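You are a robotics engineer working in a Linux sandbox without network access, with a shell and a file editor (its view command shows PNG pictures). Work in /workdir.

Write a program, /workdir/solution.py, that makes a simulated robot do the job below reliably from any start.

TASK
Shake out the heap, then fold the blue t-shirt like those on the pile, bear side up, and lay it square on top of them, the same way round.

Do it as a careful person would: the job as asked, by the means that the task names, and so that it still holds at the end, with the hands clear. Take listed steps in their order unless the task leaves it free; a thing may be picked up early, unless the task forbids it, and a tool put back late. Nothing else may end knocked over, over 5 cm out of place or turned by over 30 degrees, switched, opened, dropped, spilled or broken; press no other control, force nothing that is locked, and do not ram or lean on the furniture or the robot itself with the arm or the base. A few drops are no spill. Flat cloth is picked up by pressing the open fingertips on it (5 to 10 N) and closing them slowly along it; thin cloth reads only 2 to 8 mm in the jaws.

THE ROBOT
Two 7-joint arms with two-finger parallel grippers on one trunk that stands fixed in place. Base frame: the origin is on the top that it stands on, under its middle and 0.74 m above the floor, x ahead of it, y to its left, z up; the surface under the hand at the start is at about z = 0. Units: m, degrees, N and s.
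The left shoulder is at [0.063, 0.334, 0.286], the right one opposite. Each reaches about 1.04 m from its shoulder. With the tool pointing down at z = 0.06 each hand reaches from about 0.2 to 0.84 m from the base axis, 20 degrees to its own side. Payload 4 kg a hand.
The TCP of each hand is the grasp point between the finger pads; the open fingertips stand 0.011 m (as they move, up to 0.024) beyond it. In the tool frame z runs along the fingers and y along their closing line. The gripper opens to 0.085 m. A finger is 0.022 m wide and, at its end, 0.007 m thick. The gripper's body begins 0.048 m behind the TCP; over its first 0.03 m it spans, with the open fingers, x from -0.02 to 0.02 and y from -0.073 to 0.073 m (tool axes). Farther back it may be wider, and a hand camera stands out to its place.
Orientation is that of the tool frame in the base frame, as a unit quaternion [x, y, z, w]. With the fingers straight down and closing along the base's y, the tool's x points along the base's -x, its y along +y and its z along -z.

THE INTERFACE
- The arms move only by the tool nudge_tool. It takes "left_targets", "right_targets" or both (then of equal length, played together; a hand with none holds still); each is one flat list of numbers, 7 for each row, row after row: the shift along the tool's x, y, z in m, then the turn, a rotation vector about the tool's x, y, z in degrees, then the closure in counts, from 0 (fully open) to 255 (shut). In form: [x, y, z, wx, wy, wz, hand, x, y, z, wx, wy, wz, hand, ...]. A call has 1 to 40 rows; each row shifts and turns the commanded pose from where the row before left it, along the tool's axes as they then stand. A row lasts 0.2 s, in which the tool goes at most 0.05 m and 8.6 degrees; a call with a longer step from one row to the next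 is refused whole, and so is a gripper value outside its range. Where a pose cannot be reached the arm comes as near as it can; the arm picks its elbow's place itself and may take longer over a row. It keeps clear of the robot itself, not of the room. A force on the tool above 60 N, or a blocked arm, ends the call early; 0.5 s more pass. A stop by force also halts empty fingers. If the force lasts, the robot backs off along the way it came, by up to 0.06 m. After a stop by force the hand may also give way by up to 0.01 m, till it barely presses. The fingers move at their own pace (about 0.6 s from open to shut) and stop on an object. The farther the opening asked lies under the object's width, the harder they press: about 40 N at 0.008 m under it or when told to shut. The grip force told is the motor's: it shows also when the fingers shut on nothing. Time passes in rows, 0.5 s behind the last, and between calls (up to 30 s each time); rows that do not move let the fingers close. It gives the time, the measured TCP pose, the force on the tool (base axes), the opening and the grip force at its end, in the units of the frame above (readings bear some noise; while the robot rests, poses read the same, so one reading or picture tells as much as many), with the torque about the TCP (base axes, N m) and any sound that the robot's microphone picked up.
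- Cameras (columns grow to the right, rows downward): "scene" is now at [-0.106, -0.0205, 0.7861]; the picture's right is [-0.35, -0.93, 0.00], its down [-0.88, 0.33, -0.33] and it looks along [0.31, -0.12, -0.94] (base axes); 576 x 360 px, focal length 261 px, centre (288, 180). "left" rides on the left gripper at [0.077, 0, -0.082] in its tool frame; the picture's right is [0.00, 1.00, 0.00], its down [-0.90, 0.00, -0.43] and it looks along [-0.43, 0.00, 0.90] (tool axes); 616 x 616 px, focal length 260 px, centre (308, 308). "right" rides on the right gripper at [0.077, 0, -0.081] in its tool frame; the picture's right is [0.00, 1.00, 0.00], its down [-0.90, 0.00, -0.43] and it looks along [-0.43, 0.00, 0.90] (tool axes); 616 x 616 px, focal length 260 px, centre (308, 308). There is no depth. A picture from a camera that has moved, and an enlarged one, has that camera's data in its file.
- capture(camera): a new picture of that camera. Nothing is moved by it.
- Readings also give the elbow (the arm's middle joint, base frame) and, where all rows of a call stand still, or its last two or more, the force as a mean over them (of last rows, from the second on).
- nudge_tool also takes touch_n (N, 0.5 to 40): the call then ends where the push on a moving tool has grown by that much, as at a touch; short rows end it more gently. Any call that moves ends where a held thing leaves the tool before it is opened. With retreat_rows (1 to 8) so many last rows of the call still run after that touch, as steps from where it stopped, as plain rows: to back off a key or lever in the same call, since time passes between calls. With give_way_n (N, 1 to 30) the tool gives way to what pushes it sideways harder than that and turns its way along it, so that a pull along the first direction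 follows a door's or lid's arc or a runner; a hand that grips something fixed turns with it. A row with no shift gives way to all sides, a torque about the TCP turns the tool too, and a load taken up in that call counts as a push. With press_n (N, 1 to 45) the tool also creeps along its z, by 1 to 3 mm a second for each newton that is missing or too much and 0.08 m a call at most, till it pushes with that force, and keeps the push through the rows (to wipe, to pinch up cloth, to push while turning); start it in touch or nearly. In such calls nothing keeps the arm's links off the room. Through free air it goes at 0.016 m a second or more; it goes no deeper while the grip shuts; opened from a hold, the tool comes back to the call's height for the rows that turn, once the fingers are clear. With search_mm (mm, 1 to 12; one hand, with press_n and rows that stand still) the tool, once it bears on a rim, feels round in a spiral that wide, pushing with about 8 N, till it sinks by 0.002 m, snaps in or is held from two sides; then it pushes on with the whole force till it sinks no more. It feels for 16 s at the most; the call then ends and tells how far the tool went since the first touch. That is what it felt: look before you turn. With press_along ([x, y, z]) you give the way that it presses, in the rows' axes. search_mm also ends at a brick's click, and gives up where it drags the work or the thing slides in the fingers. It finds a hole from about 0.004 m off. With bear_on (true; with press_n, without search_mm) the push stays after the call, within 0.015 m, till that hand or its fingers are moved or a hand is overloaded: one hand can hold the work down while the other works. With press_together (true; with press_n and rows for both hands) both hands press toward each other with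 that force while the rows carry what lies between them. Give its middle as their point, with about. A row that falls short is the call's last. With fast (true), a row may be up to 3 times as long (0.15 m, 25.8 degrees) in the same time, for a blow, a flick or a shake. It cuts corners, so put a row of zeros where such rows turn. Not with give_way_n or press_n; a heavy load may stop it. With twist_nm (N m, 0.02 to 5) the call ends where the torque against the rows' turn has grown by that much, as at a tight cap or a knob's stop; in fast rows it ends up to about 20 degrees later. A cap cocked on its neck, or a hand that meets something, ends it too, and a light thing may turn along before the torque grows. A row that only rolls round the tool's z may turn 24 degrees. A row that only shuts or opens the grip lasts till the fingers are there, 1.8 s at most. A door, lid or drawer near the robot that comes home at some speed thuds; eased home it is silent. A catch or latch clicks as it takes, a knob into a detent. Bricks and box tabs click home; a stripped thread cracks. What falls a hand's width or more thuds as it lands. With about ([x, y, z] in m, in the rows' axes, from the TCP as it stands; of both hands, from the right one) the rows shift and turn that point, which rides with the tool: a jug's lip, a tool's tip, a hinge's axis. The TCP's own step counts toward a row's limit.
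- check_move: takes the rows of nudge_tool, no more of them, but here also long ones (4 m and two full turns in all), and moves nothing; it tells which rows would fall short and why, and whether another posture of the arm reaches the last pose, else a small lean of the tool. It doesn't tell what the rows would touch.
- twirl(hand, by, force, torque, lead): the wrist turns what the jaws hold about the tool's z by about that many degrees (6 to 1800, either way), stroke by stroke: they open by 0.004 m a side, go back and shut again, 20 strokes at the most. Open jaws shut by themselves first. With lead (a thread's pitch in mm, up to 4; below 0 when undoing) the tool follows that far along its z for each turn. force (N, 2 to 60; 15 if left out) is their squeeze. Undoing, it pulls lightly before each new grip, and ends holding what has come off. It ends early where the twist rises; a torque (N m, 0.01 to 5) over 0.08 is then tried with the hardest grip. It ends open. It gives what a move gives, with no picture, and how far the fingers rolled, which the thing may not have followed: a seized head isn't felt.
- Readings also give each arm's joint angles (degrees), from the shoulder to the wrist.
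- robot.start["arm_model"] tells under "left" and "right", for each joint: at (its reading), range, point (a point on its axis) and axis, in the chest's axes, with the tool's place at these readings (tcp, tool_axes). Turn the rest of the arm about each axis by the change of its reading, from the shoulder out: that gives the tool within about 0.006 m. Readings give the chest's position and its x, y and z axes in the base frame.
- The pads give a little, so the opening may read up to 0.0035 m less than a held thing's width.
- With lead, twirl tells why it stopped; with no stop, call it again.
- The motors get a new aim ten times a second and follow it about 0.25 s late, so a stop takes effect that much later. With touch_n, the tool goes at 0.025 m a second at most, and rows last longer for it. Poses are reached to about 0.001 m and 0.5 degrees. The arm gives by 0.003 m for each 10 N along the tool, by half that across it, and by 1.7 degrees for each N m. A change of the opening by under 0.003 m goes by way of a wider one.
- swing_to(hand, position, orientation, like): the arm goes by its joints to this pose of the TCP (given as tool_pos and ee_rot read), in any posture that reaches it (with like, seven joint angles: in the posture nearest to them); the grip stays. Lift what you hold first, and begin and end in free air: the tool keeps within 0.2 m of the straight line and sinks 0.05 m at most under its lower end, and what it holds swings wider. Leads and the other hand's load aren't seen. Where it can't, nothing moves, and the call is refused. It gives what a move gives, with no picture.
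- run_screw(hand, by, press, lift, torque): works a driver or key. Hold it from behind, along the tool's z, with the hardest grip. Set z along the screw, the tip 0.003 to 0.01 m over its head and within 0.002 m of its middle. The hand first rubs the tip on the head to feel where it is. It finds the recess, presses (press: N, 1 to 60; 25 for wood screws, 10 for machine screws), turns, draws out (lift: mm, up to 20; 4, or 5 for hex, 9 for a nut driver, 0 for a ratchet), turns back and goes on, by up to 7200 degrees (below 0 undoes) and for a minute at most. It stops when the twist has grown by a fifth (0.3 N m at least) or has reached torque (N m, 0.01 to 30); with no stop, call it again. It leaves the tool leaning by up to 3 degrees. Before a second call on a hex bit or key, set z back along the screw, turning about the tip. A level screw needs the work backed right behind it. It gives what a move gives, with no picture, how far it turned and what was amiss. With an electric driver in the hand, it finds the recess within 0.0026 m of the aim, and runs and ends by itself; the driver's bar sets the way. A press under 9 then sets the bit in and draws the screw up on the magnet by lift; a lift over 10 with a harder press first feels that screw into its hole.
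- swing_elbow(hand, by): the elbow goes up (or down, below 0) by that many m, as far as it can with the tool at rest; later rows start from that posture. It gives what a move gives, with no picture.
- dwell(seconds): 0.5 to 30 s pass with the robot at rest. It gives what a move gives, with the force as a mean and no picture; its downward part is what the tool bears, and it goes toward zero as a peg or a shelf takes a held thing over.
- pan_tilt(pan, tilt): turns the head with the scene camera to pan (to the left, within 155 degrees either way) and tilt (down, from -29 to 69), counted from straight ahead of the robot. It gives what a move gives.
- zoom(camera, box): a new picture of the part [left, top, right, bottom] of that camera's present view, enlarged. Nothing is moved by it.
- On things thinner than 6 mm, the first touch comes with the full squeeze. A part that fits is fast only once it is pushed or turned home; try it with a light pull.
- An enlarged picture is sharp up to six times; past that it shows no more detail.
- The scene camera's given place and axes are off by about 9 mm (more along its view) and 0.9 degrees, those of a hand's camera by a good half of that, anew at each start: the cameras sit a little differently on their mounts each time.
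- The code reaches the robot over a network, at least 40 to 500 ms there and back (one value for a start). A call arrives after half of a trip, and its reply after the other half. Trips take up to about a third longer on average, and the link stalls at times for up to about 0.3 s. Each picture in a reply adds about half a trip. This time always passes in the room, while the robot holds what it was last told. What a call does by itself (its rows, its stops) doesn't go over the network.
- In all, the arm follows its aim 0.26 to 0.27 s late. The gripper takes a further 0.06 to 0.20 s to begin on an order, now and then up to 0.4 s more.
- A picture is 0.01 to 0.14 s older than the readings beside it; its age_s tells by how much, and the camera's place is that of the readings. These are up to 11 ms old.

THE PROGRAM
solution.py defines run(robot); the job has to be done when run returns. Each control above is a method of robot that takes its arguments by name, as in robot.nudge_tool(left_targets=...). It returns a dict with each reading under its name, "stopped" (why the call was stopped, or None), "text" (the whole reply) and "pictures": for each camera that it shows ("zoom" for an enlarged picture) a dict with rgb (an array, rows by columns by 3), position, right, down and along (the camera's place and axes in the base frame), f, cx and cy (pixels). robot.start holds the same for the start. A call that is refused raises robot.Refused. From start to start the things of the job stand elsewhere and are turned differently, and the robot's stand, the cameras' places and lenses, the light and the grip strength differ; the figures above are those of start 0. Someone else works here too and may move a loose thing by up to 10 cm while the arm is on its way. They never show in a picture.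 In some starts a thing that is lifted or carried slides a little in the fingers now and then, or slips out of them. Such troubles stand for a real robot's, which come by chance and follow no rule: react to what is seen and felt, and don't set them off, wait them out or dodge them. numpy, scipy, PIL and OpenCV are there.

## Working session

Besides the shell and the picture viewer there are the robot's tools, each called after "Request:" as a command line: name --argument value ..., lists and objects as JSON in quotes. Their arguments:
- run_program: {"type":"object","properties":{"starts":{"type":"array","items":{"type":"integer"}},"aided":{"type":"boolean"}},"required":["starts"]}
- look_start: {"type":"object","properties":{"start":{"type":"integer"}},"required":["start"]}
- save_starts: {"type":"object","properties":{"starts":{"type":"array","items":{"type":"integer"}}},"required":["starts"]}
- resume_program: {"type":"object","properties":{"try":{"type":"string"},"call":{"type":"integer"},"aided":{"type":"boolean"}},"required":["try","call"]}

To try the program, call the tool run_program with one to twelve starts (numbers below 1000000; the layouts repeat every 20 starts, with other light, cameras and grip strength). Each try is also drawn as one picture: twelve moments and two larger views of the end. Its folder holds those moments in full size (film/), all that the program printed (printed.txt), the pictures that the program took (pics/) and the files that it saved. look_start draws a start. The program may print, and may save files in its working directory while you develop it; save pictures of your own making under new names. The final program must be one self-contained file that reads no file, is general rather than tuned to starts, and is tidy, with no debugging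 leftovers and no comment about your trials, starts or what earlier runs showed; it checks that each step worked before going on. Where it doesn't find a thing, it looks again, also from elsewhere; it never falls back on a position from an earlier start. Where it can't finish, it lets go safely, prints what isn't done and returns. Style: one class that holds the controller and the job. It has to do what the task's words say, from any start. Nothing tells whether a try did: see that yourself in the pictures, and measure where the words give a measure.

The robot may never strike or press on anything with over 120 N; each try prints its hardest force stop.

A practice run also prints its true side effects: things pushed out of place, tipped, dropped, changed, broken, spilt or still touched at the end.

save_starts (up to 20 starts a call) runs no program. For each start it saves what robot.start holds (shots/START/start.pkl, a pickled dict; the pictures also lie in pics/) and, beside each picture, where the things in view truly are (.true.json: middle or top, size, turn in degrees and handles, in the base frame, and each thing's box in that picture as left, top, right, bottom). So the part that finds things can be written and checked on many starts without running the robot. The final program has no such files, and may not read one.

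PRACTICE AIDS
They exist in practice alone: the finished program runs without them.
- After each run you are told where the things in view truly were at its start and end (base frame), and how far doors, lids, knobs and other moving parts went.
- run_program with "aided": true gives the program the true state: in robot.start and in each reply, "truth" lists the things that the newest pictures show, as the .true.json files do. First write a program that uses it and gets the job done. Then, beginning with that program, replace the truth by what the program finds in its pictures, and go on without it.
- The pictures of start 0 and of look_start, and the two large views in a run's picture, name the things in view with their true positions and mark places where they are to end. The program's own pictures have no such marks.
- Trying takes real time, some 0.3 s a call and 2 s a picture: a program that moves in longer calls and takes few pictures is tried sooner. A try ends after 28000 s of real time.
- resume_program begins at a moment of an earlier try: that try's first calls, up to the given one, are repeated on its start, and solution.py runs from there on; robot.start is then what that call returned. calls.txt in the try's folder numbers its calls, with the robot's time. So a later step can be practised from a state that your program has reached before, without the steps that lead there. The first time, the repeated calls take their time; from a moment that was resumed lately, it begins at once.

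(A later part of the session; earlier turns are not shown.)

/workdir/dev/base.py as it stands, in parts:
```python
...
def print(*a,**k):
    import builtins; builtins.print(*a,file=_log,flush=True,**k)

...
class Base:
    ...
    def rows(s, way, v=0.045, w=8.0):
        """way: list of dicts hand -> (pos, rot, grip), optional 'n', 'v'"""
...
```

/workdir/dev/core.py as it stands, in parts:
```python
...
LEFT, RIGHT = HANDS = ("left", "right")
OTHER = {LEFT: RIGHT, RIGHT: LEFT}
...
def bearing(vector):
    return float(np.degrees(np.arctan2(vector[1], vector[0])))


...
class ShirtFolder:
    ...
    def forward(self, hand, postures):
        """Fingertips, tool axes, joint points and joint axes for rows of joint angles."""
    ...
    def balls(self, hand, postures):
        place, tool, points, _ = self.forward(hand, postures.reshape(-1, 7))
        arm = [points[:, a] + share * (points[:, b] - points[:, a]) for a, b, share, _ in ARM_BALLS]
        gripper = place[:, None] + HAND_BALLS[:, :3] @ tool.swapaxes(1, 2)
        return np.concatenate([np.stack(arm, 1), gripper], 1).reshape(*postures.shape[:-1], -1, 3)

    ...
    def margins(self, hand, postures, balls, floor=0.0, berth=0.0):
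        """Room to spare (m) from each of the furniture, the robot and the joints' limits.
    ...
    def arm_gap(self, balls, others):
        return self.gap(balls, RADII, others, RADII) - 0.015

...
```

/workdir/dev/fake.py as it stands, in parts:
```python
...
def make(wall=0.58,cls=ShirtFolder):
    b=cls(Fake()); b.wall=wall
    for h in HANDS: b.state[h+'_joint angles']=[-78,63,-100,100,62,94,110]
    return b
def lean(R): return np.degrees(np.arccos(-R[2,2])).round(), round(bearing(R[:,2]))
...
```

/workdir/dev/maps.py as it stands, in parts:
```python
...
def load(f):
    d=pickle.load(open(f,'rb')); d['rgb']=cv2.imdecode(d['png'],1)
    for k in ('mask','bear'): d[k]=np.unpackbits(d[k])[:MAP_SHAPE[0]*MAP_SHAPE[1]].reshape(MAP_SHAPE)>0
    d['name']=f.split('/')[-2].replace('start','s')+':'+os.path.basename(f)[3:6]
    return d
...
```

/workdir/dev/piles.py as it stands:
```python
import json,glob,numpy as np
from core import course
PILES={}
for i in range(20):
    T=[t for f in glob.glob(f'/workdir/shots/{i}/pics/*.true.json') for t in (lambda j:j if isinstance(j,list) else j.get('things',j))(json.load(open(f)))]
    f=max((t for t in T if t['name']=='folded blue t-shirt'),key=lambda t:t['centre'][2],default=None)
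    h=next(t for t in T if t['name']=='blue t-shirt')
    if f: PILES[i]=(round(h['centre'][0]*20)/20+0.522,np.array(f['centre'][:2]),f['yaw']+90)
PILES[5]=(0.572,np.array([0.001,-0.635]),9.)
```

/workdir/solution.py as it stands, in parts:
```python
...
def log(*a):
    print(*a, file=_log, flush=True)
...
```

```bash
cd /workdir; cat dev/devtools.py; cat dev/all.py; cat dev/st.sh; cat dev/notes.sh; cat dev/m2.py; cat dev/lg.sh; cat dev/pics.py; cat dev/fake.py; cat dev/state.py; cat dev/e13.py; ls; ls runs 2>/dev/null | tail -15; nproc
```

```text
import time, pickle, traceback
_log = open('log.txt', 'w')
def log(*a):
    print(*a, file=_log, flush=True)
np.set_printoptions(precision=3, suppress=True, linewidth=200)
ARM = __ARM__
class Dev(ShirtFolder):
    n = 0
    def __init__(s, robot):
        if 'arm_model' not in robot.start: robot.start['arm_model'] = ARM
        super().__init__(robot)
        for h in HANDS:
            w = s.state[h + '_gripper_width']; s.grip[h] = SHUT if s.state[h + '_finger_force'] > 5 else int(np.clip(255 * (1 - w / 0.085), 0, 255))
    def call(s, name, **k):
        t = time.time()
        try: o = super().call(name, **k)
        except s.robot.Refused as e:
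            s.n += 1; log(f'[{s.n}] REFUSED', name, e); raise
        s.n += 1
        msg = f"[{s.n}] {name} real {time.time()-t:.1f} t={s.state['t']} " + '<'.join(f.name for f in traceback.extract_stack()[::-1][1:5] if f.name not in ('move', 'swing', 'travel','run','main','<module>'))
        if o.get('stopped'): msg += ' STOP ' + o['stopped']
        for h in HANDS:
            if k.get('hand') == h or h + '_targets' in k:
                msg += f" | {h[0]} {s.state[h+'_tool_pos']} w {s.state[h+'_gripper_width']} F {s.state[h+'_ft_force']} q {np.round(s.state[h+'_joint angles']).astype(int).tolist()} m {float(s.margins(h, s.joints(h), s.balls(h, s.joints(h))).min()):.3f}"
                if name == 'nudge_tool': msg += f" e {np.linalg.norm(s.measured(h)[0]-s.goal[h][0])*1000:.1f}"
                if 'like' in k: msg += f" dq {np.abs(np.array(k['like'])-s.state[h+'_joint angles']).max():.0f}"
        for line in o['text'].split('\n'):
            if any(w in line for w in ('leant', 'hardest', 'sound', 'heard', 'short')): msg += ' !! ' + line
        log(msg)
        if 'truth' in o and name in ('capture', 'zoom'):
            t = s.truth()
            if t: log('   truth', {k: t.get(k) for k in ('own_corners', 'neck', 'lies_open', 'top_z')})
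        return o
    def note(s, *a): log('   NOTE', *a)
    def note_map(s, rgb, mask, bear):
        pickle.dump(dict(png=cv2.imencode('.png', rgb)[1], mask=np.packbits(mask), bear=np.packbits(bear), truth=s.state.get('truth'), wall=s.wall, wood=s.wood, mount=s.mount, pile=s.pile), open(f'map{s.n:03d}.pkl', 'wb'))
    def truth(s, name='blue t-shirt'):
        for t in s.state.get('truth', []):
            if t['name'] == name: return t
    def refine(s, way, p, u):
        t = time.process_time(); r = super().refine(way, p, u)
        d = max(np.degrees(np.linalg.norm(turn_between(a[h][1], b[h][1]))) for a, b in zip(way, r[1]) for h in p)
        if d > 1 or r[0] < 0.008: log(f'   plan room {r[0]:.3f} under way {u} lean {d:.0f} cpu {time.process_time()-t:.2f}')
        return r
    def route(s, h, e, w):
        t = time.process_time(); r = super().route(h, e, w)
        if len(r) > 1: log(f'   route {len(r)} cpu {time.process_time()-t:.2f}')
        return r
def run(robot):
    b = Dev(robot)
    try: main(b)
    except Exception: log(traceback.format_exc()); print(traceback.format_exc()[-300:])
def restore(b):
    b.wall, b.wood, b.mount = STATE['wall'], np.array(STATE['wood']), np.array(STATE['mount'])
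    b.pile = tuple(np.array(x) for x in STATE['pile']); b.head = b.capture('scene')
def main(b):
    b.run()
#!/bin/bash
# writes dev/state.py from a try's last map
cd /workdir; python3 -c "
import pickle,glob,numpy as np
d=pickle.load(open(sorted(glob.glob('runs/$1/map*.pkl'))[-1],'rb'))
print('STATE =',dict(wall=d['wall'],wood=d['wood'].tolist(),mount=d['mount'].tolist(),pile=[np.array(x).tolist() for x in d['pile']]))" > dev/state.py
#!/bin/bash
# notes, stops and pinch widths of all tries of a run
for d in /workdir/runs/$1_start*; do echo "== $(basename $d)"; python3 - $d "${2:-.}" <<'P'
import sys,re
out=[];n=0
for l in open(sys.argv[1]+'/log.txt'):
    m=re.match(r'\[(\d+)\]',l)
    if m: n=m.group(1)
    if 'NOTE' in l:
        t=re.sub(r'np.float\d+','',l.split('NOTE')[1].strip()); t=re.sub(r'(\d\.\d{3})\d+',r'\1',t); t=re.sub(r'\s+',' ',t)
        if t.startswith('calibration'): t='cal %.1f'%max(abs(float(x)) for x in t.split('] [')[1].strip(' ]').split())
        out.append(f'{n}:'+t[:110])
    elif 'STOP' in l and 'as was asked' not in l: out.append(f'{n}:STOP '+l.split('STOP')[1][:70])
    elif 'nudge_tool' in l and ' pinch' in l:
        w=[float(x) for x in re.findall(r' w (\S+)',l)]
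        if max(w)<0.025: out.append(f'{n}:w'+'/'.join('%.1f'%(1000*x) for x in w))
print(' | '.join(o for o in out if re.search(sys.argv[2],o)))
P
done
# maps from the sleeves note on (or a call range): m2.py SCALE COLS RUN [from to] [starts]
import sys,re; sys.path.insert(0,'/workdir/dev')
from maps import *
scale,cols,run=float(sys.argv[1]),int(sys.argv[2]),sys.argv[3]; mode=sys.argv[4]; ims=[]
for d in ([f'/workdir/runs/{run}_start{s}' for s in sys.argv[5:]] or sorted(glob.glob(f'/workdir/runs/{run}_start*'))):
    n=0; first=None; looks=set()
    for l in open(d+'/log.txt'):
        m=re.match(r'\[(\d+)\]',l)
        if m:
            n=int(m.group(1))
            if 'zoom' in l: looks.add(n)
        if 'NOTE sleeves' in l and first is None: first=n
    fs=sorted(glob.glob(d+'/map*.pkl'),key=lambda f:int(re.findall(r'map(\d+)',f)[0])); num=lambda f:int(re.findall(r'map(\d+)',f)[0])
    if mode=='fold': fs=[f for f in fs if first and num(f)>=first and num(f) in looks]
    else: fs=[f for f in fs if num(f)<(first or 9999) and num(f) in looks][1:]
    row=[]
    for f in fs:
        D=load(f); w=min(D['wall'],0.69); row.append(view(D,scale,w-0.52,w+0.0,-0.34,0.28,rim=False))
    row=[cv2.resize(r,(int(310*scale),int(260*scale))) for r in row]
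    if row: ims+=row+[0*row[0]]*(-len(row)%cols)
util.sheet(ims,cols,'/workdir/pics/a.png')
#!/bin/bash
# compact log of a try
grep -v "plan room\|swing_to.*\(park\|approach\)\|^   route" /workdir/runs/$1/log.txt | sed -n "/${2:-calibration}/,\$p" | grep -v "^  File\|^    " | sed 's/ real [0-9.]*//; s/ q \[[^]]*\]//g; s/stopped in row/row/; s/; the commanded pose[^|]*//; s/the force on the tool changed by as much as was asked/touch/; s/own_corners/C/' | cut -c1-${3:-260}
import sys,glob,cv2; sys.path.insert(0,'/workdir/dev'); import util
n=int(sys.argv[1]); size=int(sys.argv[2]); ims=[]
for g in sys.argv[3:]:
    for f in sorted(glob.glob('/workdir/runs/'+g)):
        im=cv2.imread(f); k=size/max(im.shape[:2]); im=cv2.resize(im,None,fx=k,fy=k,interpolation=cv2.INTER_AREA)
        cv2.putText(im,f.split('/')[3].replace('start','s')+' '+f.split('/')[-1][:3],(2,12),0,0.4,(0,255,255),1); ims.append(im)
util.sheet(ims,n,'/workdir/pics/a.png')
import pickle, numpy as np
from core import *
np.set_printoptions(precision=3,suppress=True,linewidth=200)
class Fake:
    class Refused(Exception): pass
    def __init__(s,i=13): s.start=pickle.load(open(f'/workdir/shots/{i}/start.pkl','rb'))
def make(wall=0.58,cls=ShirtFolder):
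    b=cls(Fake()); b.wall=wall
    for h in HANDS: b.state[h+'_joint angles']=[-78,63,-100,100,62,94,110]
    return b
def lean(R): return np.degrees(np.arccos(-R[2,2])).round(), round(bearing(R[:,2]))
import time
NAMES='shelf wall side back low floor post own joint strain'.split()
def why(b,ways):
    t=time.time()
    try: i,way,post=b.plan(ways)
    except Trouble: return 'NONE %.1fs'%(time.time()-t)
    out=[];B={};room=1
    for h in post:
        P,B[h],m=b.rehearse(h,post[h][None],way); room=min(room,m.min())
        k,r,_=np.unravel_index(m.argmin(),m.shape)
        d=[round(np.degrees(np.linalg.norm(turn_between(a[h][1],c[h][1])))) for a,c in zip(ways[i],way)]
        out.append(f'{h[0]}:{NAMES[k]}@{r}/{len(P)}={m.min():.3f} {d}'.replace(', ',','))
    if len(B)==2: g=b.arm_gap(*B.values()).min(); out.append(f'arms {g:.3f}'); room=min(room,g)
    return f'{room:.3f} #{i} {time.time()-t:.1f}s '+' '.join(out)
class Stop(Exception): pass
class Dry(ShirtFolder):
    def approach(s,ways): s.ways=ways; raise Stop(why(s,ways))
def dry(f,*a,**k):
    try: f(*a,**k)
    except Stop as e: return str(e)
STATE = {'wall': 0.5720000000000001, 'wood': [-0.6202993392944336, -0.006222248077392578], 'mount': [0.005857567150582849, -0.0037375887283302737, 0.024599132250657383, 0.01561756261107985, -0.0054348905553542395, 0.010521452359656834], 'pile': [[0.001, -0.635], [0.9876883405951378, 0.15643446504023087]]}
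def top_view(b):
    n=bearing(b.pile[1])
    for al,z,ln in ((0.12,0.3,30),):
        try:
            b.approach([[{RIGHT:(at(spot(b.pile,al,0),z),aim(n+180,ln))}]]); b.move({RIGHT:(None,None,OPEN)}); b.capture(RIGHT)
        except Trouble as t: log(t)
def main(b):
    restore(b); b.pile=(np.array([0.001,-0.635]),course(9))
    s=b.look(); o=s['outline']
    y=s['middle'][1]; fold=(np.array([o[np.abs(o[:,1]-y)<0.03,0].min()+0.003,y]),course(0))
    neck=9
    stops=[(spot(fold,TAB-0.02,-0.02),15,0.025),((0.3,y-0.13),60,0.025),((0.32,-0.45),85,0.025),((0.3,-0.56),60,0.025),(spot(b.pile,0.23,-0.02),20,0.04),(spot(b.pile,0.16,-0.015),9,0.1),(spot(b.pile,0.11,-0.01),9,0.11),(spot(b.pile,0.05,0),9,0.10),(spot(b.pile,-0.03,0),9,0.075),(spot(b.pile,TAB-PILE_LENGTH/2,0),9,0.069)]
    path=[({RIGHT:at(p,z)},{RIGHT:h}) for p,h,z in stops]
    w=b.take_edges({RIGHT:(fold[0],180)},path)
    b.call('pan_tilt',pan=-50,tilt=55); b.head=b.capture('scene')
    def shot(): b.close_up(at(b.goal[RIGHT][0],0.02)+0.28*np.array([[1,1,0],[-.4,-.4,0],[1,-.4,0],[-.4,1,0]])); b.capture(RIGHT)
    b.move(*w[:5],pace=0.025); shot()
    b.move(*w[5:8],pace=0.02); shot()
    b.move(*w[8:],pace=0.015)
    b.smooth_off({RIGHT:189})
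    top_view(b)
    b.park(RIGHT); b.close_up(at(b.pile[0],0.02)+0.2*np.array([[1,1,0],[-1,-1,0],[1,-1,0],[-1,1,0]]))
build.sh
dev
pics
runs
shots
solution.py
src
start0
014_start5
015_start5
016_start5
017_start5
018_start5
019_start0
019_start1
019_start12
019_start14
019_start19
019_start2
019_start3
019_start4
019_start7
019_start8
2
```

View /workdir/start0/pics/000_scene.png

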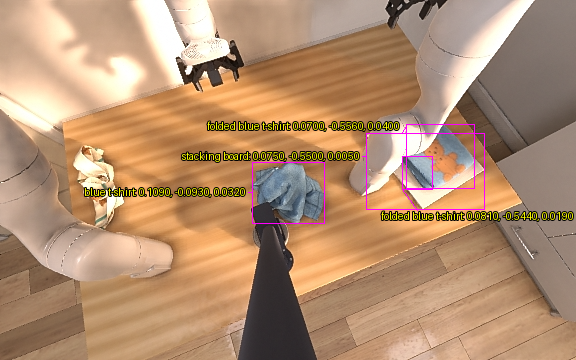

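```bash
cd /workdir; python3 dev/m2.py 1.0 6 019 fold; cat dev/maps.py; ls runs/019_start8 runs/019_start8/film; cat runs/019_start8/printed.txt | tail -30; ls runs/*.png runs/019_start8/*.png 2>/dev/null | head
```

```text
import sys,glob,pickle,numpy as np,cv2,os
sys.path.insert(0,'/workdir/dev')
from core import *
import util
def load(f):
    d=pickle.load(open(f,'rb')); d['rgb']=cv2.imdecode(d['png'],1)
    for k in ('mask','bear'): d[k]=np.unpackbits(d[k])[:MAP_SHAPE[0]*MAP_SHAPE[1]].reshape(MAP_SHAPE)>0
    d['name']=f.split('/')[-2].replace('start','s')+':'+os.path.basename(f)[3:6]
    return d
def view(d,scale=1.0,x0=0.0,x1=0.72,y0=-0.42,y1=0.34,extra=None,rim=True):
    im=d['rgb'][...,::-1]
    i0,j0=((np.array([x0,y0])-ORIGIN)/CELL).round().astype(int); i1,j1=((np.array([x1,y1])-ORIGIN)/CELL).round().astype(int)
    im=cv2.resize(im[i0:i1,j0:j1][::-1,::-1],None,fx=scale,fy=scale,interpolation=cv2.INTER_CUBIC if scale>1 else cv2.INTER_AREA)
    px=lambda p:(int(((y1-p[1])/CELL-.5)*scale),int(((x1-p[0])/CELL-.5)*scale))
    if rim and d['mask'].any():
        o=outline_of(d['mask'])
        for p in o[::2]: cv2.circle(im,px(p),0,(0,255,255),-1)
    for t in d.get('truth') or []:
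        if t['name']=='blue t-shirt':
            for k,c in enumerate(t['own_corners']): cv2.circle(im,px(c),3,(0,0,255) if k<2 else (0,200,0),1)
            cv2.circle(im,px(t['neck']),3,(255,0,255),1)
    if extra: extra(im,px)
    cv2.putText(im,d['name'],(2,im.shape[0]-4),0,0.4,(255,255,255),1)
    return im
if __name__=='__main__':
    fs=[f for a in sys.argv[3:] for f in sorted(glob.glob(f'/workdir/runs/{a}/map*.pkl') if '/' not in a else glob.glob(f'/workdir/runs/{a}.pkl'))]
    util.sheet([view(load(f),float(sys.argv[1])) for f in fs],int(sys.argv[2]),'/workdir/pics/a.png')
runs/019_start8:
calls.txt
film
film.png
log.txt
map048.pkl
map051.pkl
map056.pkl
map067.pkl
map087.pkl
map110.pkl
map132.pkl
map133.pkl
map148.pkl
map167.pkl
map188.pkl
map203.pkl
map208.pkl
map222.pkl
pics
printed.txt
solution.py

runs/019_start8/film:
00_0s.png
01_21s.png
02_40s.png
03_70s.png
04_90s.png
05_115s.png
06_154s.png
07_194s.png
08_249s.png
09_316s.png
10_394s.png
11_483s.png
tack()
    ~~~~~~~~~~^^
  File "solution.py", line 1142, in stack
    self.note("stacked", within(self.pile, seen["frame"][0]), bearing(seen["frame"][1]) - bearing(self.pile[1]), seen["size"])
                                           ~~~~^^^^^^^^^
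TypeError: 'NoneType' object is not subscriptable

runs/019_start8/film.png
```

View /workdir/pics/a.png

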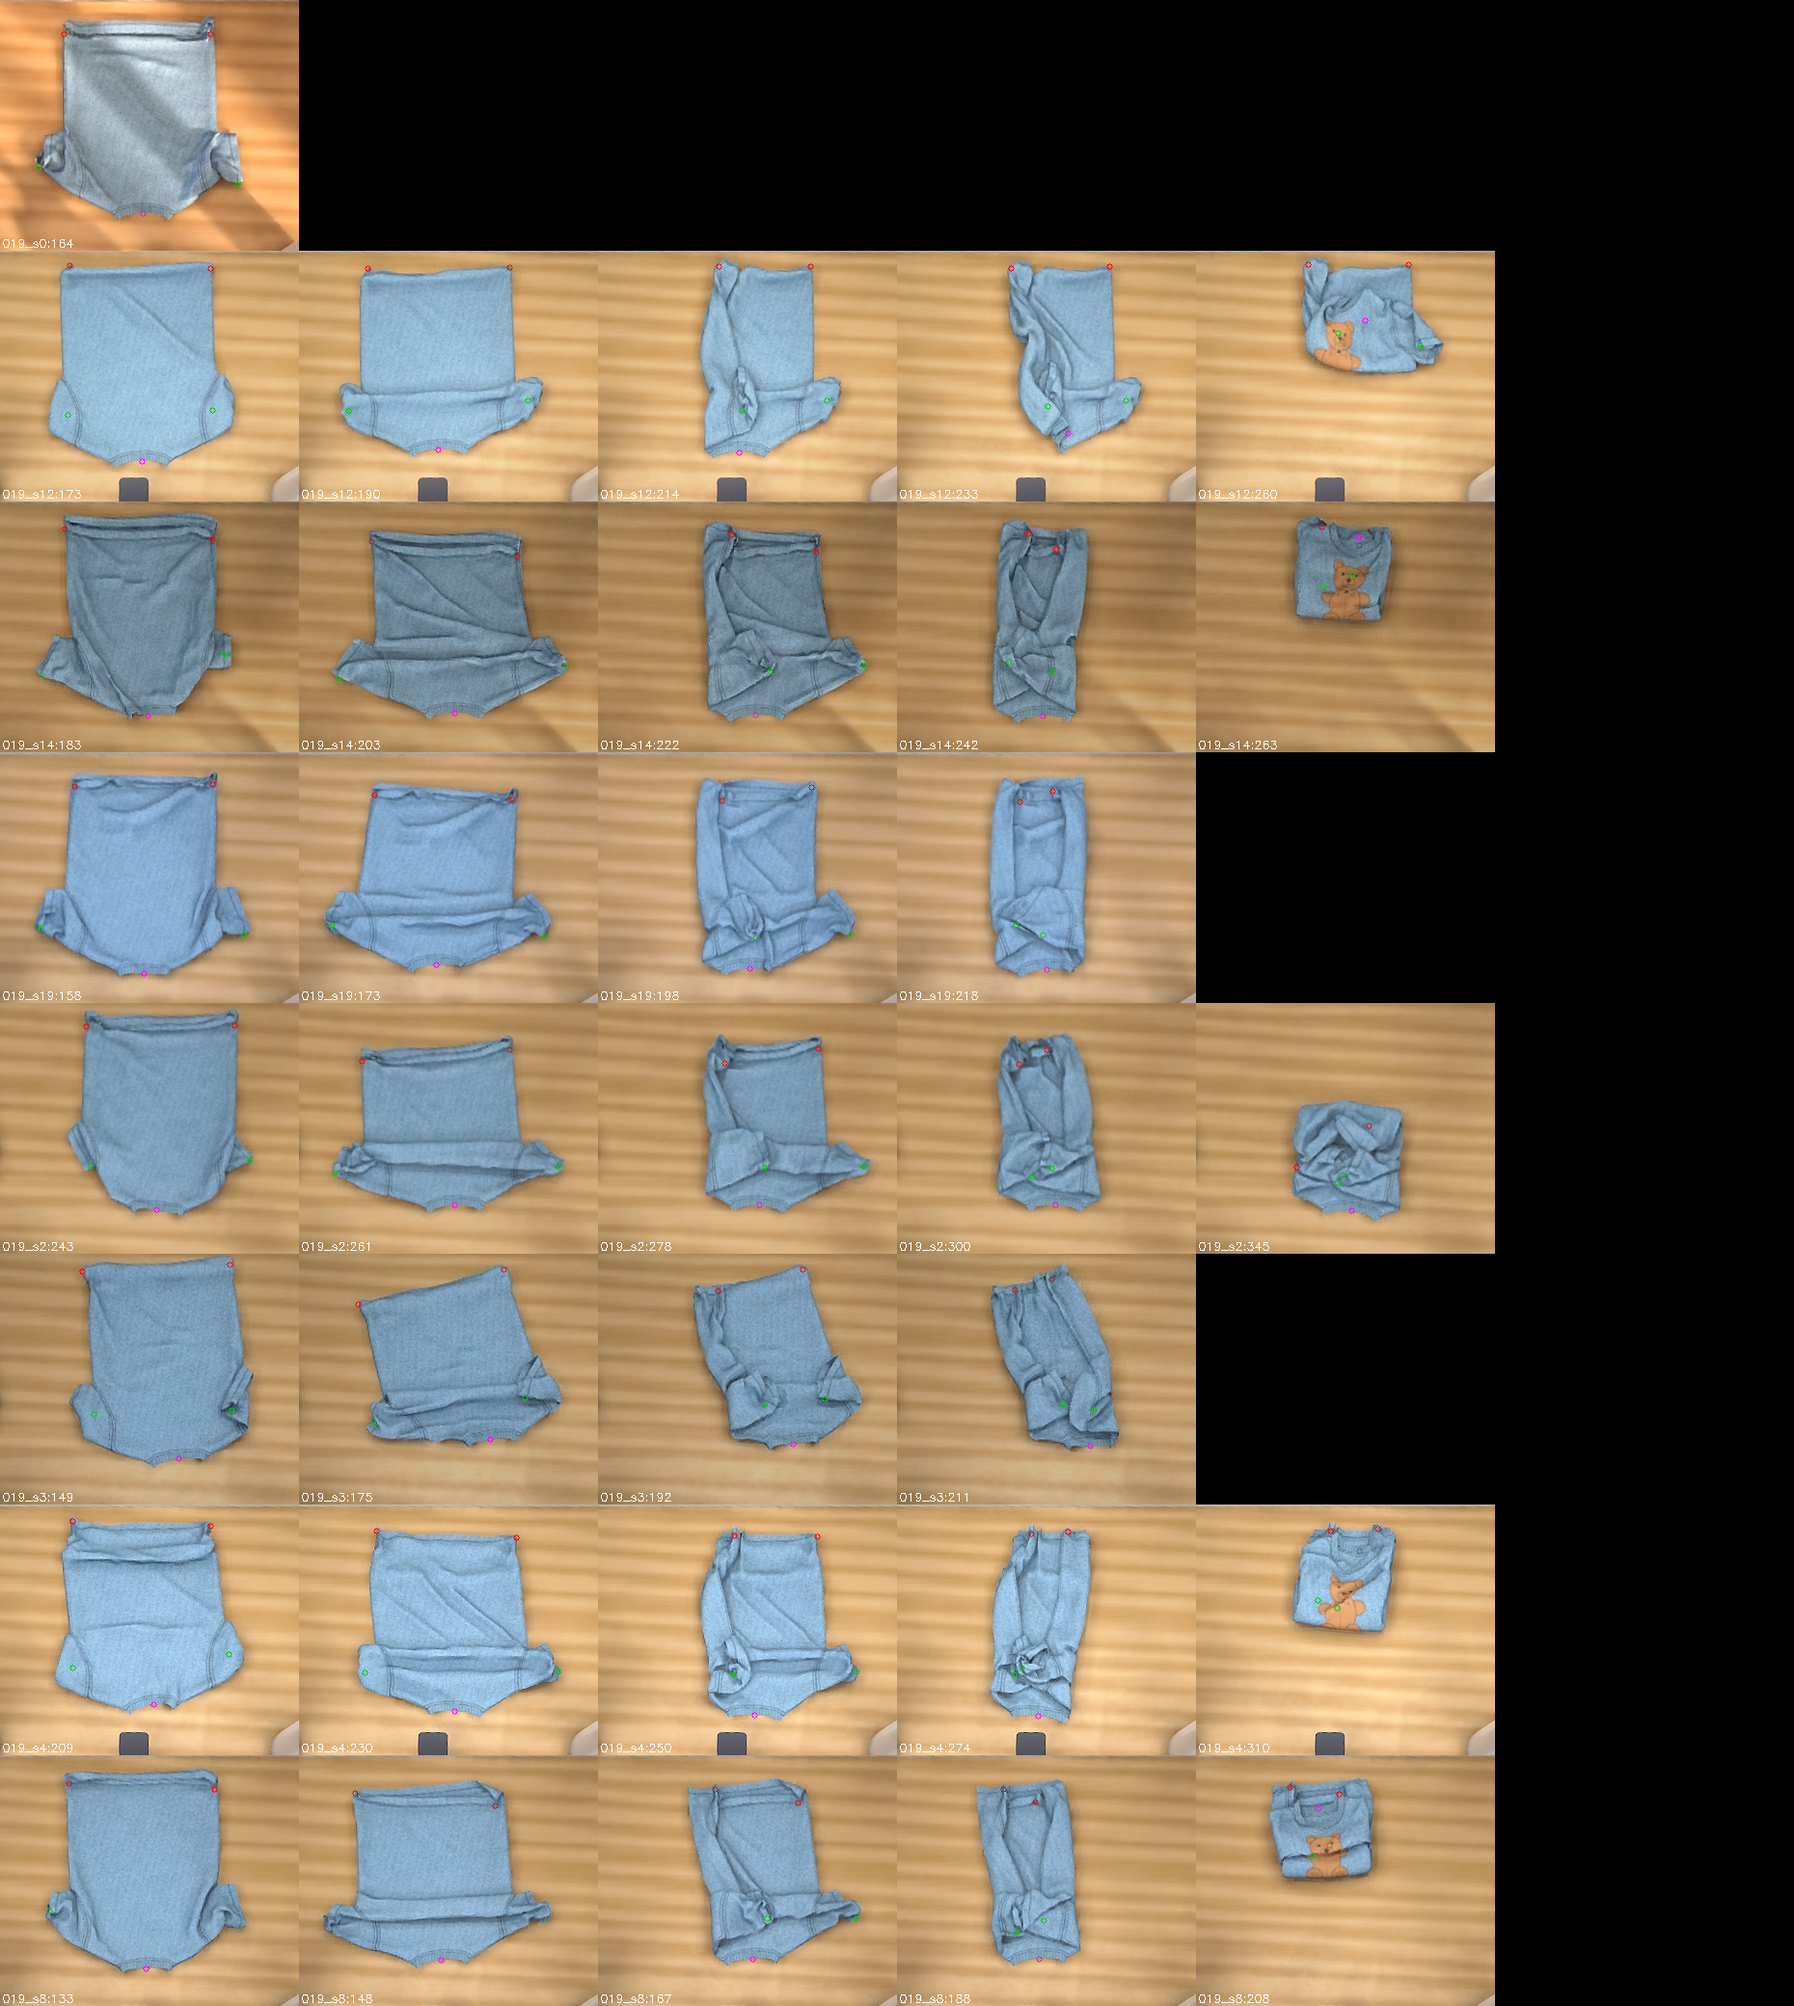

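```bash
cd /workdir/dev; cat > /tmp/a1.py <<'P'
import sys,re,glob; sys.path.insert(0,'/workdir/dev')
from fake import *
b=make()
for s in (0,12,14,19,2,3,4,8):
    L=open(f'/workdir/runs/019_start{s}/log.txt').read().split('\n')
    k=[i for i,l in enumerate(L) if 'NOTE sleeves' in l][0]
    j=max(i for i in range(k) if 'let_go' in L[i] and 'shake_out' in L[i])
    j=max(i for i in range(j) if 'nudge_tool' in L[i])
    qs=re.findall(r' q (\[[^]]*\])',L[j]); out=[]
    for h,q in zip(HANDS,qs):
        (p,),(R,),_,_=b.forward(h,np.radians([eval(q)]))
        out.append(f'{p} head {bearing([R[0,0]-R[1,1],R[1,0]+R[0,1]]):.0f} lean {lean(R)}')
    print(s,out)
import pickle
for d in sorted(glob.glob('/workdir/runs/019_start*')):
    T={}
    for f in sorted(glob.glob(d+'/map*.pkl')):
        for i,t in enumerate(pickle.load(open(f,'rb'))['truth'] or []):
            if t['name']!='blue t-shirt':
                key=t['name']+str(round((t.get('middle') or t.get('top'))[2],2)); p=np.array((t.get('middle') or t.get('top'))[:2])
                if key not in T or np.linalg.norm(T[key][-1][1]-p)>0.003: T.setdefault(key,[]).append((f[-7:-4],p))
    print(d[-8:],{k:v for k,v in T.items() if len(v)>1}, list(T))
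print(pickle.load(open('/workdir/runs/019_start8/map208.pkl','rb'))['truth'])
P
python3 /tmp/a1.py
```

```text
0 ['[0.56  0.121 0.018] head -1 lean (np.float64(39.0), -11)', '[ 0.559 -0.145  0.01 ] head 0 lean (np.float64(39.0), 11)']
12 ['[0.509 0.136 0.009] head 89 lean (np.float64(26.0), -18)', '[ 0.511 -0.147  0.016] head 91 lean (np.float64(30.0), 32)']
14 ['[0.609 0.144 0.008] head -90 lean (np.float64(26.0), -19)', '[ 0.612 -0.161  0.016] head 90 lean (np.float64(27.0), 20)']
19 ['[0.561 0.136 0.013] head -0 lean (np.float64(38.0), -11)', '[ 0.565 -0.159  0.014] head -0 lean (np.float64(39.0), 9)']
2 ['[0.639 0.077 0.016] head -90 lean (np.float64(16.0), -68)', '[ 0.638 -0.202  0.015] head 90 lean (np.float64(15.0), 70)']
3 ['[0.641 0.078 0.016] head 91 lean (np.float64(9.0), -55)', '[ 0.626 -0.191  0.012] head -89 lean (np.float64(6.0), 42)']
4 ['[0.514 0.131 0.014] head -1 lean (np.float64(39.0), 1)', '[ 0.517 -0.15   0.017] head 1 lean (np.float64(37.0), -1)']
8 ['[0.571 0.136 0.017] head -89 lean (np.float64(30.0), -29)', '[ 0.565 -0.153  0.011] head 90 lean (np.float64(30.0), 30)']Traceback (most recent call last):
  File "/tmp/a1.py", line 20, in <module>
    key=t['name']+str(round((t.get('middle') or t.get('top'))[2],2)); p=np.array((t.get('middle') or t.get('top'))[:2])
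                            ~~~~~~~~~~~~~~~~~~~~~~~~~~~~~~~~~^^^
TypeError: 'NoneType' object is not subscriptable
```

```bash
cd /workdir/dev; cat > /tmp/a1.py <<'P'
import sys,re,glob,pickle,numpy as np
for t in pickle.load(open('/workdir/runs/019_start8/map208.pkl','rb'))['truth']: print(t)
for t in pickle.load(open('/workdir/runs/019_start8/map222.pkl','rb'))['truth']: print(t)
P
python3 /tmp/a1.py
```

```text
{'name': 'blue t-shirt', 'centre': [0.441, 0.015, 0.017], 'corners': [[0.363, 0.097, 0.016], [0.379, -0.083, 0.017], [0.575, -0.062, 0.003], [0.556, 0.122, 0.002]], 'top_z': 0.053, 'own_corners': [[0.554, 0.085, 0.013], [0.54, -0.018, 0.01], [0.413, 0.036, 0.008], [0.435, 0.002, 0.021]], 'lies_open': 0.28, 'neck': [0.51, 0.027, 0.006]}
{'name': 'guest towel', 'centre': [0.347, 0.449, 0.023], 'corners': [[0.201, 0.506, 0.003], [0.211, 0.436, 0.024], [0.464, 0.429, 0.001], [0.472, 0.478, 0.001]], 'top_z': 0.071, 'own_corners': [[0.472, 0.478, 0.001], [0.359, 0.49, 0.004], [0.201, 0.506, 0.003], [0.334, 0.406, 0.017]], 'lies_open': 0.18}
{'name': 'folded blue t-shirt', 'centre': [0.077, -0.575, 0.04], 'size': [0.189, 0.229, 0.021], 'yaw': -99.0, 'tilt': 0, 'foot_top_z': [0.03, 0.051]}
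{'name': 'folded blue t-shirt', 'centre': [0.087, -0.578, 0.019], 'size': [0.189, 0.229, 0.021], 'yaw': -101.0, 'tilt': 0, 'foot_top_z': [0.007, 0.031]}
{'name': 'stacking board', 'centre': [0.083, -0.571, 0.005], 'size': [0.25, 0.29, 0.009], 'yaw': -100.0, 'tilt': 0, 'foot_top_z': [0.0, 0.009]}
{'name': 'blue t-shirt', 'centre': [0.064, -0.575, 0.065], 'corners': [[-0.014, -0.655, 0.061], [0.203, -0.671, 0.023], [0.231, -0.512, 0.03], [0.007, -0.486, 0.076]], 'top_z': 0.109, 'own_corners': [[0.225, -0.556, 0.058], [0.198, -0.63, 0.056], [0.064, -0.547, 0.055], [0.032, -0.592, 0.062]], 'lies_open': 0.3, 'neck': [0.09, -0.577, 0.09]}
{'name': 'guest towel', 'centre': [0.347, 0.449, 0.023], 'corners': [[0.201, 0.506, 0.003], [0.211, 0.436, 0.024], [0.464, 0.429, 0.001], [0.472, 0.478, 0.001]], 'top_z': 0.071, 'own_corners': [[0.472, 0.478, 0.001], [0.359, 0.49, 0.004], [0.201, 0.506, 0.003], [0.334, 0.406, 0.017]], 'lies_open': 0.18}
{'name': 'folded blue t-shirt', 'centre': [0.077, -0.575, 0.04], 'size': [0.189, 0.229, 0.021], 'yaw': -99.0, 'tilt': 0, 'foot_top_z': [0.03, 0.051]}
{'name': 'folded blue t-shirt', 'centre': [0.087, -0.578, 0.019], 'size': [0.189, 0.229, 0.021], 'yaw': -101.0, 'tilt': 0, 'foot_top_z': [0.007, 0.031]}
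{'name': 'stacking board', 'centre': [0.083, -0.571, 0.005], 'size': [0.25, 0.29, 0.009], 'yaw': -100.0, 'tilt': 0, 'foot_top_z': [0.0, 0.009]}
```

```bash
cd /workdir/dev; cat > moved.py <<'P'
import sys,re,glob,pickle,numpy as np
for d in sorted(glob.glob(f'/workdir/runs/{sys.argv[1]}_start*')):
    T={}
    for f in sorted(glob.glob(d+'/map*.pkl')):
        for i,t in enumerate(pickle.load(open(f,'rb'))['truth'] or []):
            if t['name']!='blue t-shirt':
                key=t['name'][:8]+str(round(t['centre'][2],2)); p=np.array(t['centre'][:2])
                if key not in T or np.linalg.norm(T[key][-1][1]-p)>0.003: T.setdefault(key,[]).append((f[-7:-4],p.tolist(),t.get('yaw')))
    print(d.split('/')[-1],{k:v for k,v in T.items() if len(v)>1}, [ (v[0][1],v[0][2]) for k,v in T.items() if k=='folded b0.04'])
P
python3 moved.py '0*'
```

```text
002_start1 {} []
003_start0 {} []
004_start0 {} []
004_start13 {} []
005_start2 {} []
006_start2 {} []
006_start22 {} []
006_start42 {} []
006_start62 {} []
007_start22 {} []
008_start22 {} []
009_start12 {} []
009_start14 {} []
009_start17 {} []
009_start3 {} []
009_start5 {} []
009_start7 {} []
010_start0 {} [([0.07, -0.556], -79.0)]
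010_start1 {} [([-0.011, -0.568], -112.0)]
010_start13 {} [([0.074, -0.551], -76.0)]
010_start14 {} [([0.194, -0.525], -91.0)]
010_start2 {} [([0.253, -0.599], -69.0)]
010_start5 {} [([0.001, -0.635], -81.0)]
011_start0 {} []
011_start1 {} [([-0.011, -0.568], -112.0)]
011_start13 {} [([0.074, -0.551], -76.0)]
011_start14 {} [([0.194, -0.525], -91.0)]
011_start2 {'guest to0.02': [('060', [0.447, 0.349], None), ('072', [0.447, 0.344], None)]} [([0.253, -0.599], -69.0)]
011_start3 {'guest to0.02': [('060', [0.447, 0.349], None), ('072', [0.447, 0.346], None)]} [([0.246, -0.612], -119.0)]
011_start5 {} [([0.001, -0.635], -81.0)]
011_start9 {} []
012_start5 {} [([0.001, -0.635], -81.0)]
013_start5 {} [([0.001, -0.635], -81.0)]
014_start5 {} [([0.001, -0.635], -81.0)]
015_start5 {} [([0.001, -0.635], -81.0)]
016_start5 {} []
017_start5 {} []
018_start5 {} [([0.001, -0.635], -81.0)]
019_start0 {} [([0.07, -0.556], -79.0)]
019_start1 {} [([-0.011, -0.568], -112.0)]
019_start12 {'folded b0.04': [('044', [-0.002, -0.572], -91.0), ('279', [-0.025, -0.573], -88.0)], 'folded b0.02': [('044', [0.008, -0.57], -94.0), ('279', [0.001, -0.57], -93.0)]} [([-0.002, -0.572], -91.0)]
019_start14 {'folded b0.04': [('051', [0.194, -0.525], -91.0), ('275', [0.191, -0.524], -92.0)]} [([0.194, -0.525], -91.0)]
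019_start19 {} [([0.041, -0.554], -77.0)]
019_start2 {} [([0.253, -0.599], -69.0)]
019_start3 {} [([0.246, -0.612], -119.0)]
019_start4 {'folded b0.04': [('053', [0.025, -0.587], -109.0), ('324', [0.012, -0.58], -109.0)], 'folded b0.02': [('053', [0.035, -0.584], -112.0), ('324', [0.032, -0.583], -112.0)]} [([0.025, -0.587], -109.0)]
019_start7 {} [([-0.027, -0.576], -75.0)]
019_start8 {} [([0.077, -0.575], -99.0)]
```

```bash
cd /workdir; cat > dev/sw.py <<'P'
import sys,re,glob
tot=0
for d in sorted(glob.glob(f'/workdir/runs/{sys.argv[1]}_start*')):
    L=open(d+'/log.txt').read().split('\n'); C=open(d+'/calls.txt').read().split('\n'); last={}
    for l in L:
        m=re.match(r'\[(\d+)\]',l)
        if not m: continue
        dq=re.findall(r'dq (\d+)',l); tot+=bool(dq)
        for h,p,q in re.findall(r'\| ([lr]) (\[[^]]*\]).*? q (\[[^]]*\])',l):
            if dq and int(dq[0])>=12 or 'swing' in l and 'STOP' in l:
                print(d[-7:],m.group(1),h,l.split()[5],p,'from',last.get(h),'got',q,'dq',dq, re.findall(r' m (\S+)',l))
            last[h]=q
        if 'REFUSED' in l: print(d[-7:],l[:200])
print(tot)
P
python3 dev/sw.py 019; head -5 runs/019_start8/calls.txt; cat dev/t.py | head -40
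```

```text
_start1 [23] REFUSED swing_to it found no way there; nothing moved
_start1 244 l approach<pinch [0.045, 0.1472, 0.5507] from [-51, 74, -117, 115, 23, 66, 73] got [-48, 41, -95, 127, -57, 91, 90] dq ['61'] ['-0.029']
_start1 376 r park<look [0.1047, -0.2191, 0.5014] from [83, -45, 16, 118, -8, 52, -140] got [28, -42, 42, 120, -40, 103, -92] dq ['68'] ['0.030']
start12 239 l approach<pinch [0.2972, -0.0609, 0.3739] from [-23, 71, -88, 126, -114, -28, -108] got [-15, 52, -50, 116, -72, 68, 35] dq ['47'] ['0.011']
start14 162 l approach<pinch [0.3279, -0.0491, 0.4257] from [-38, 67, -90, 126, -53, -31, -71] got [-32, 70, -97, 111, -19, 31, -37] dq ['20'] ['0.081']
start19 184 r approach<pinch [0.1799, 0.1318, 0.329] from [-18, 77, -106, 113, 57, 79, 1] got [-3, 85, -117, 122, 78, 42, 14] dq ['15'] ['0.053']
_start4 [7] REFUSED swing_to it found no way there; nothing moved
_start4 183 r approach<pinch [0.2396, 0.0144, 0.3953] from [-56, 78, -100, 118, 48, 70, -45] got [-35, 82, -109, 130, 23, 17, -55] dq ['45'] ['0.031']
_start4 235 r approach<pinch [0.2358, -0.1135, 0.3775] from [-81, 60, -98, 102, 59, 90, -74] got [-52, 69, -114, 116, 6, 60, 1] dq ['20'] ['0.067']
_start4 280 l approach<pinch [0.4315, 0.7318, 0.4721] from [-105, 75, -104, 120, -48, -52, 86] got [-122, 62, -88, 130, 29, -43, 44] dq ['61'] ['0.033']
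_start4 282 l approach<pinch [0.5252, 0.6677, 0.301] from [-117, 61, -85, 125, 29, -29, 48] got [-109, 60, -82, 114, 26, 2, 68] dq ['28'] ['0.033']
1441
1 1.2 s pan_tilt
2 1.3 s capture
3 2.7 s swing_to
4 3.8 s swing_to
5 6.8 s swing_to
import sys; sys.path.insert(0,'/workdir/dev')
from fake import *
from piles import PILES
import util
H=np.array([(0,.156),(.24,.156),(.222,.19),(.307,.244),(.379,.131),(.416,.06),(.426,.055),(.413,0)]); T=np.vstack([H,H[::-1][1:]*[1,-1]])
for wall,lane in ((0.572,-0.01),(0.572,-0.07),(0.622,-0.05),(0.722,-0.07)):
    b=make(wall,Dry); b.lane=lane; b.note=lambda *a:0; print('wall',wall,lane); A=np.array
    body=(A([min(wall-0.06,b.middle(0)[0]+0.21)+0.02,lane]),course(180))
    print('D',dry(b.hoist,spot(body,0.018,A([.138,-.138])),0.34))
    def state(lo,hi):
        P=T.copy(); P[:,1]=P[:,1].clip(lo,hi); b.find_body=lambda w:(dict(outline=resample(spot(body,*P.T),0.004)),(spot(body,0,(max(lo,-.156)+min(hi,.156))/2),body[1]))
    state(-.19,.19); print('sleeves',dry(b.pull_sleeves))
    state(-1,1); print('side1',dry(b.fold_side,LEFT,WIDTH,0.25))
    state(-.0945,1); print('side2',dry(b.fold_side,RIGHT,0.25,0.189))
    state(-.0945,.0945); print('top',dry(b.fold_top))
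ims=[]
for k in (1,2,3,5,6,7,14,17):
    wall,c,n=PILES[k]; b=make(wall,Dry); b.pile=(c,course(n)); fold=(np.array([min(wall-0.24,0.45),-0.04]),course(0))
    path=b.slide_path(fold); print(k,dry(b.take_edges,{RIGHT:(fold[0],180)},path))
    im=np.full((360,440,3),255,np.uint8); px=lambda p:(np.stack([0.15-np.array(p)[...,1],0.75-np.array(p)[...,0]],-1)*400).astype(np.int32)
    rect=lambda f,a0,a1,w,col:cv2.polylines(im,[px(spot(f,A([a0,a1,a1,a0]),A([w,w,-w,-w])))],True,col)
    rect(b.pile,-.1145,.1145,.0945,(0,0,255)); rect(b.pile,-.145,.145,.125,(0,0,255)); cv2.circle(im,tuple(px((.06,-.334))),20,(0,0,0)); cv2.line(im,tuple(px((wall,1))),tuple(px((wall,-1))),(0,0,0))
    for p,t in path:
        rect((p[RIGHT][:2],course(t[RIGHT])),-TAB,0.22-TAB,.095,(230,190,150)); cv2.circle(im,tuple(px(p[RIGHT])),int(p[RIGHT][2]*60),(0,120,0),-1)
    cv2.putText(im,str(k),(5,350),0,0.6,(0,0,0)); ims.append(im)
util.sheet(ims,4,'/workdir/pics/a.png')
```

```bash
cd /workdir; cat > /tmp/a2.py <<'P'
import sys,re,glob; sys.path.insert(0,'/workdir/dev')
from fake import *
b=make(); rows=[]
print(np.degrees(b.arms[LEFT]['range']))
for d in sorted(glob.glob(f'/workdir/runs/019_start*')):
    last={}
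    for l in open(d+'/log.txt'):
        m=re.match(r'\[(\d+)\]',l)
        if not m: continue
        dq=re.findall(r'dq (\d+)',l)
        for h,p,q in re.findall(r'\| ([lr]) (\[[^]]*\]).*? q (\[[^]]*\])',l):
            h={'l':LEFT,'r':RIGHT}[h]; prev=last.get(h); last[h]=np.radians(eval(q))
            if dq and len(last)==2 and prev is not None:
                B=b.balls(h,last[h]); M=b.margins(h,last[h],B)
                rows.append([int(dq[0]),b.arm_gap(B,b.balls(OTHER[h],last[OTHER[h]])),M[6],M[7],np.degrees(last[h][3]),abs(np.degrees(last[h][5])),abs(np.degrees(last[h][1])),prev[5]*last[h][5]<0,int(d.split('start')[1]),int(m.group(1))])
R=np.array(rows); print('dq arms post own q4 q6 q2 flip')
print(R[R[:,0]>=7])
ok=R[R[:,0]<7]; print(len(ok),ok[:,7].sum()); print(np.percentile(ok,[0,0.5,2,10,50,90,98,99.5,100],axis=0)[:,:7])
P
python3 /tmp/a2.py
```

```text
[[-175. -126. -175.    2. -175. -117. -175.]
 [ 175.  126.  175.  145.  175.  117.  175.]]
dq arms post own q4 q6 q2 flip
[[ 61.      0.166   0.136   0.112 127.     91.     41.      0.      1.    244.   ]
 [ 68.      0.498   0.215   0.048 120.    103.     42.      0.      1.    376.   ]
 [ 47.      0.101   0.215   0.162 116.     68.     52.      1.     12.    239.   ]
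 [ 20.      0.032   0.214   0.175 111.     31.     70.      1.     14.    162.   ]
 [ 15.      0.146   0.145   0.146 122.     42.     85.      0.     19.    184.   ]
 [  8.      0.499   0.208   0.251  79.     32.     63.      1.      3.     22.   ]
 [  9.      0.499   0.208   0.249  80.     36.     63.      0.      3.     23.   ]
 [ 45.      0.286   0.213   0.12  130.     17.     82.      0.      4.    183.   ]
 [ 20.      0.175   0.212   0.138 116.     60.     69.      0.      4.    235.   ]
 [  7.      0.031   0.198   0.182 108.     25.     77.      1.      4.    259.   ]
 [ 61.      0.319   0.206   0.12  130.     43.     62.      0.      4.    280.   ]
 [ 28.      0.321   0.207   0.167 114.      2.     60.      1.      4.    282.   ]
 [  9.      0.052   0.167   0.18  109.     38.     59.      0.      7.    132.   ]
 [  8.      0.056   0.184   0.18  109.     32.     59.      0.      7.    133.   ]]
1397 18.0
[[  0.      0.007   0.035   0.001  20.     24.      8.   ]
 [  0.      0.027   0.069   0.046  47.96   28.      9.   ]
 [  0.      0.038   0.094   0.065  68.     29.92   12.   ]
 [  1.      0.103   0.161   0.116  78.     48.     35.   ]
 [  3.      0.48    0.211   0.176 106.     82.     60.   ]
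 [  4.      0.501   0.214   0.235 126.     96.     71.   ]
 [  5.      0.503   0.215   0.267 130.    104.08   82.   ]
 [  6.      0.503   0.215   0.297 132.    107.     91.02 ]
 [  6.      0.505   0.216   0.33  143.    110.    104.   ]]
```

```bash
cd /workdir; cat > /tmp/a3.py <<'P'
import sys,re,glob,numpy as np
for d in sorted(glob.glob(f'/workdir/runs/019_start*')):
    out=[]
    for l in open(d+'/log.txt'):
        if 'pinch<hoist' in l and 'nudge' in l:
            P=[np.array(p.split(),float) if ',' not in p else np.array(eval(p)) for p in re.findall(r'\| [lr] \[([^]]*)\]',l)]
            gap=np.linalg.norm(P[0]-P[1])
        if 'NOTE hanging' in l:
            s,ln,b=map(float,l.split()[2:5]); out.append(f'{gap:.2f}->{s:.2f} L{ln:.2f} b{b*1e3:.1f}')
    print(d[-7:],' | '.join(out))
P
python3 /tmp/a3.py; python3 dev/m2.py 0.62 10 019 spread 0 12 14 19 2 3 4 8
```

```text
_start0 0.37->0.41 L0.29 b0.0 | 0.39->0.44 L0.35 b0.0 | 0.28->0.29 L0.43 b0.0 | 0.27->0.27 L0.49 b0.0
_start1 0.34->0.40 L0.27 b1.0 | 0.39->0.42 L0.34 b0.0 | 0.40->0.42 L0.26 b2.2 | 0.42->0.45 L0.36 b0.0 | 0.28->0.30 L0.44 b8.3 | 0.39->0.41 L0.35 b4.5 | 0.41->0.44 L0.29 b0.0 | 0.27->0.28 L0.39 b6.6
start12 0.41->0.45 L0.27 b4.1 | 0.41->0.44 L0.27 b0.0 | 0.27->0.29 L0.41 b8.3 | 0.27->0.28 L0.49 b0.0
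start14 0.38->0.48 L0.26 b0.0 | 0.39->0.49 L0.37 b0.0 | 0.42->0.44 L0.33 b0.0 | 0.27->0.29 L0.44 b0.0
start19 0.39->0.45 L0.24 b0.0 | 0.39->0.44 L0.35 b0.0 | 0.28->0.27 L0.40 b0.0 | 0.27->0.29 L0.43 b0.0
_start2 0.43->0.44 L0.12 b0.0 | 0.45->0.48 L0.19 b1.4 | 0.30->0.34 L0.19 b0.0 | 0.40->0.44 L0.28 b0.0 | 0.27->0.28 L0.44 b0.0 | 0.28->0.27 L0.44 b0.0
_start3 0.42->0.44 L0.33 b0.0 | 0.28->0.29 L0.38 b6.8 | 0.27->0.26 L0.35 b0.0
_start4 0.37->0.39 L0.28 b3.9 | 0.41->0.43 L0.30 b0.0 | 0.27->0.29 L0.43 b8.3 | 0.27->0.27 L0.50 b0.0
_start7 0.43->0.45 L0.35 b0.0 | 0.27->0.29 L0.40 b7.7 | 0.41->0.43 L0.27 b0.0 | 0.32->0.43 L0.29 b0.0
_start8 0.39->0.42 L0.29 b0.0 | 0.37->0.46 L0.32 b0.0 | 0.27->0.28 L0.38 b0.0
```

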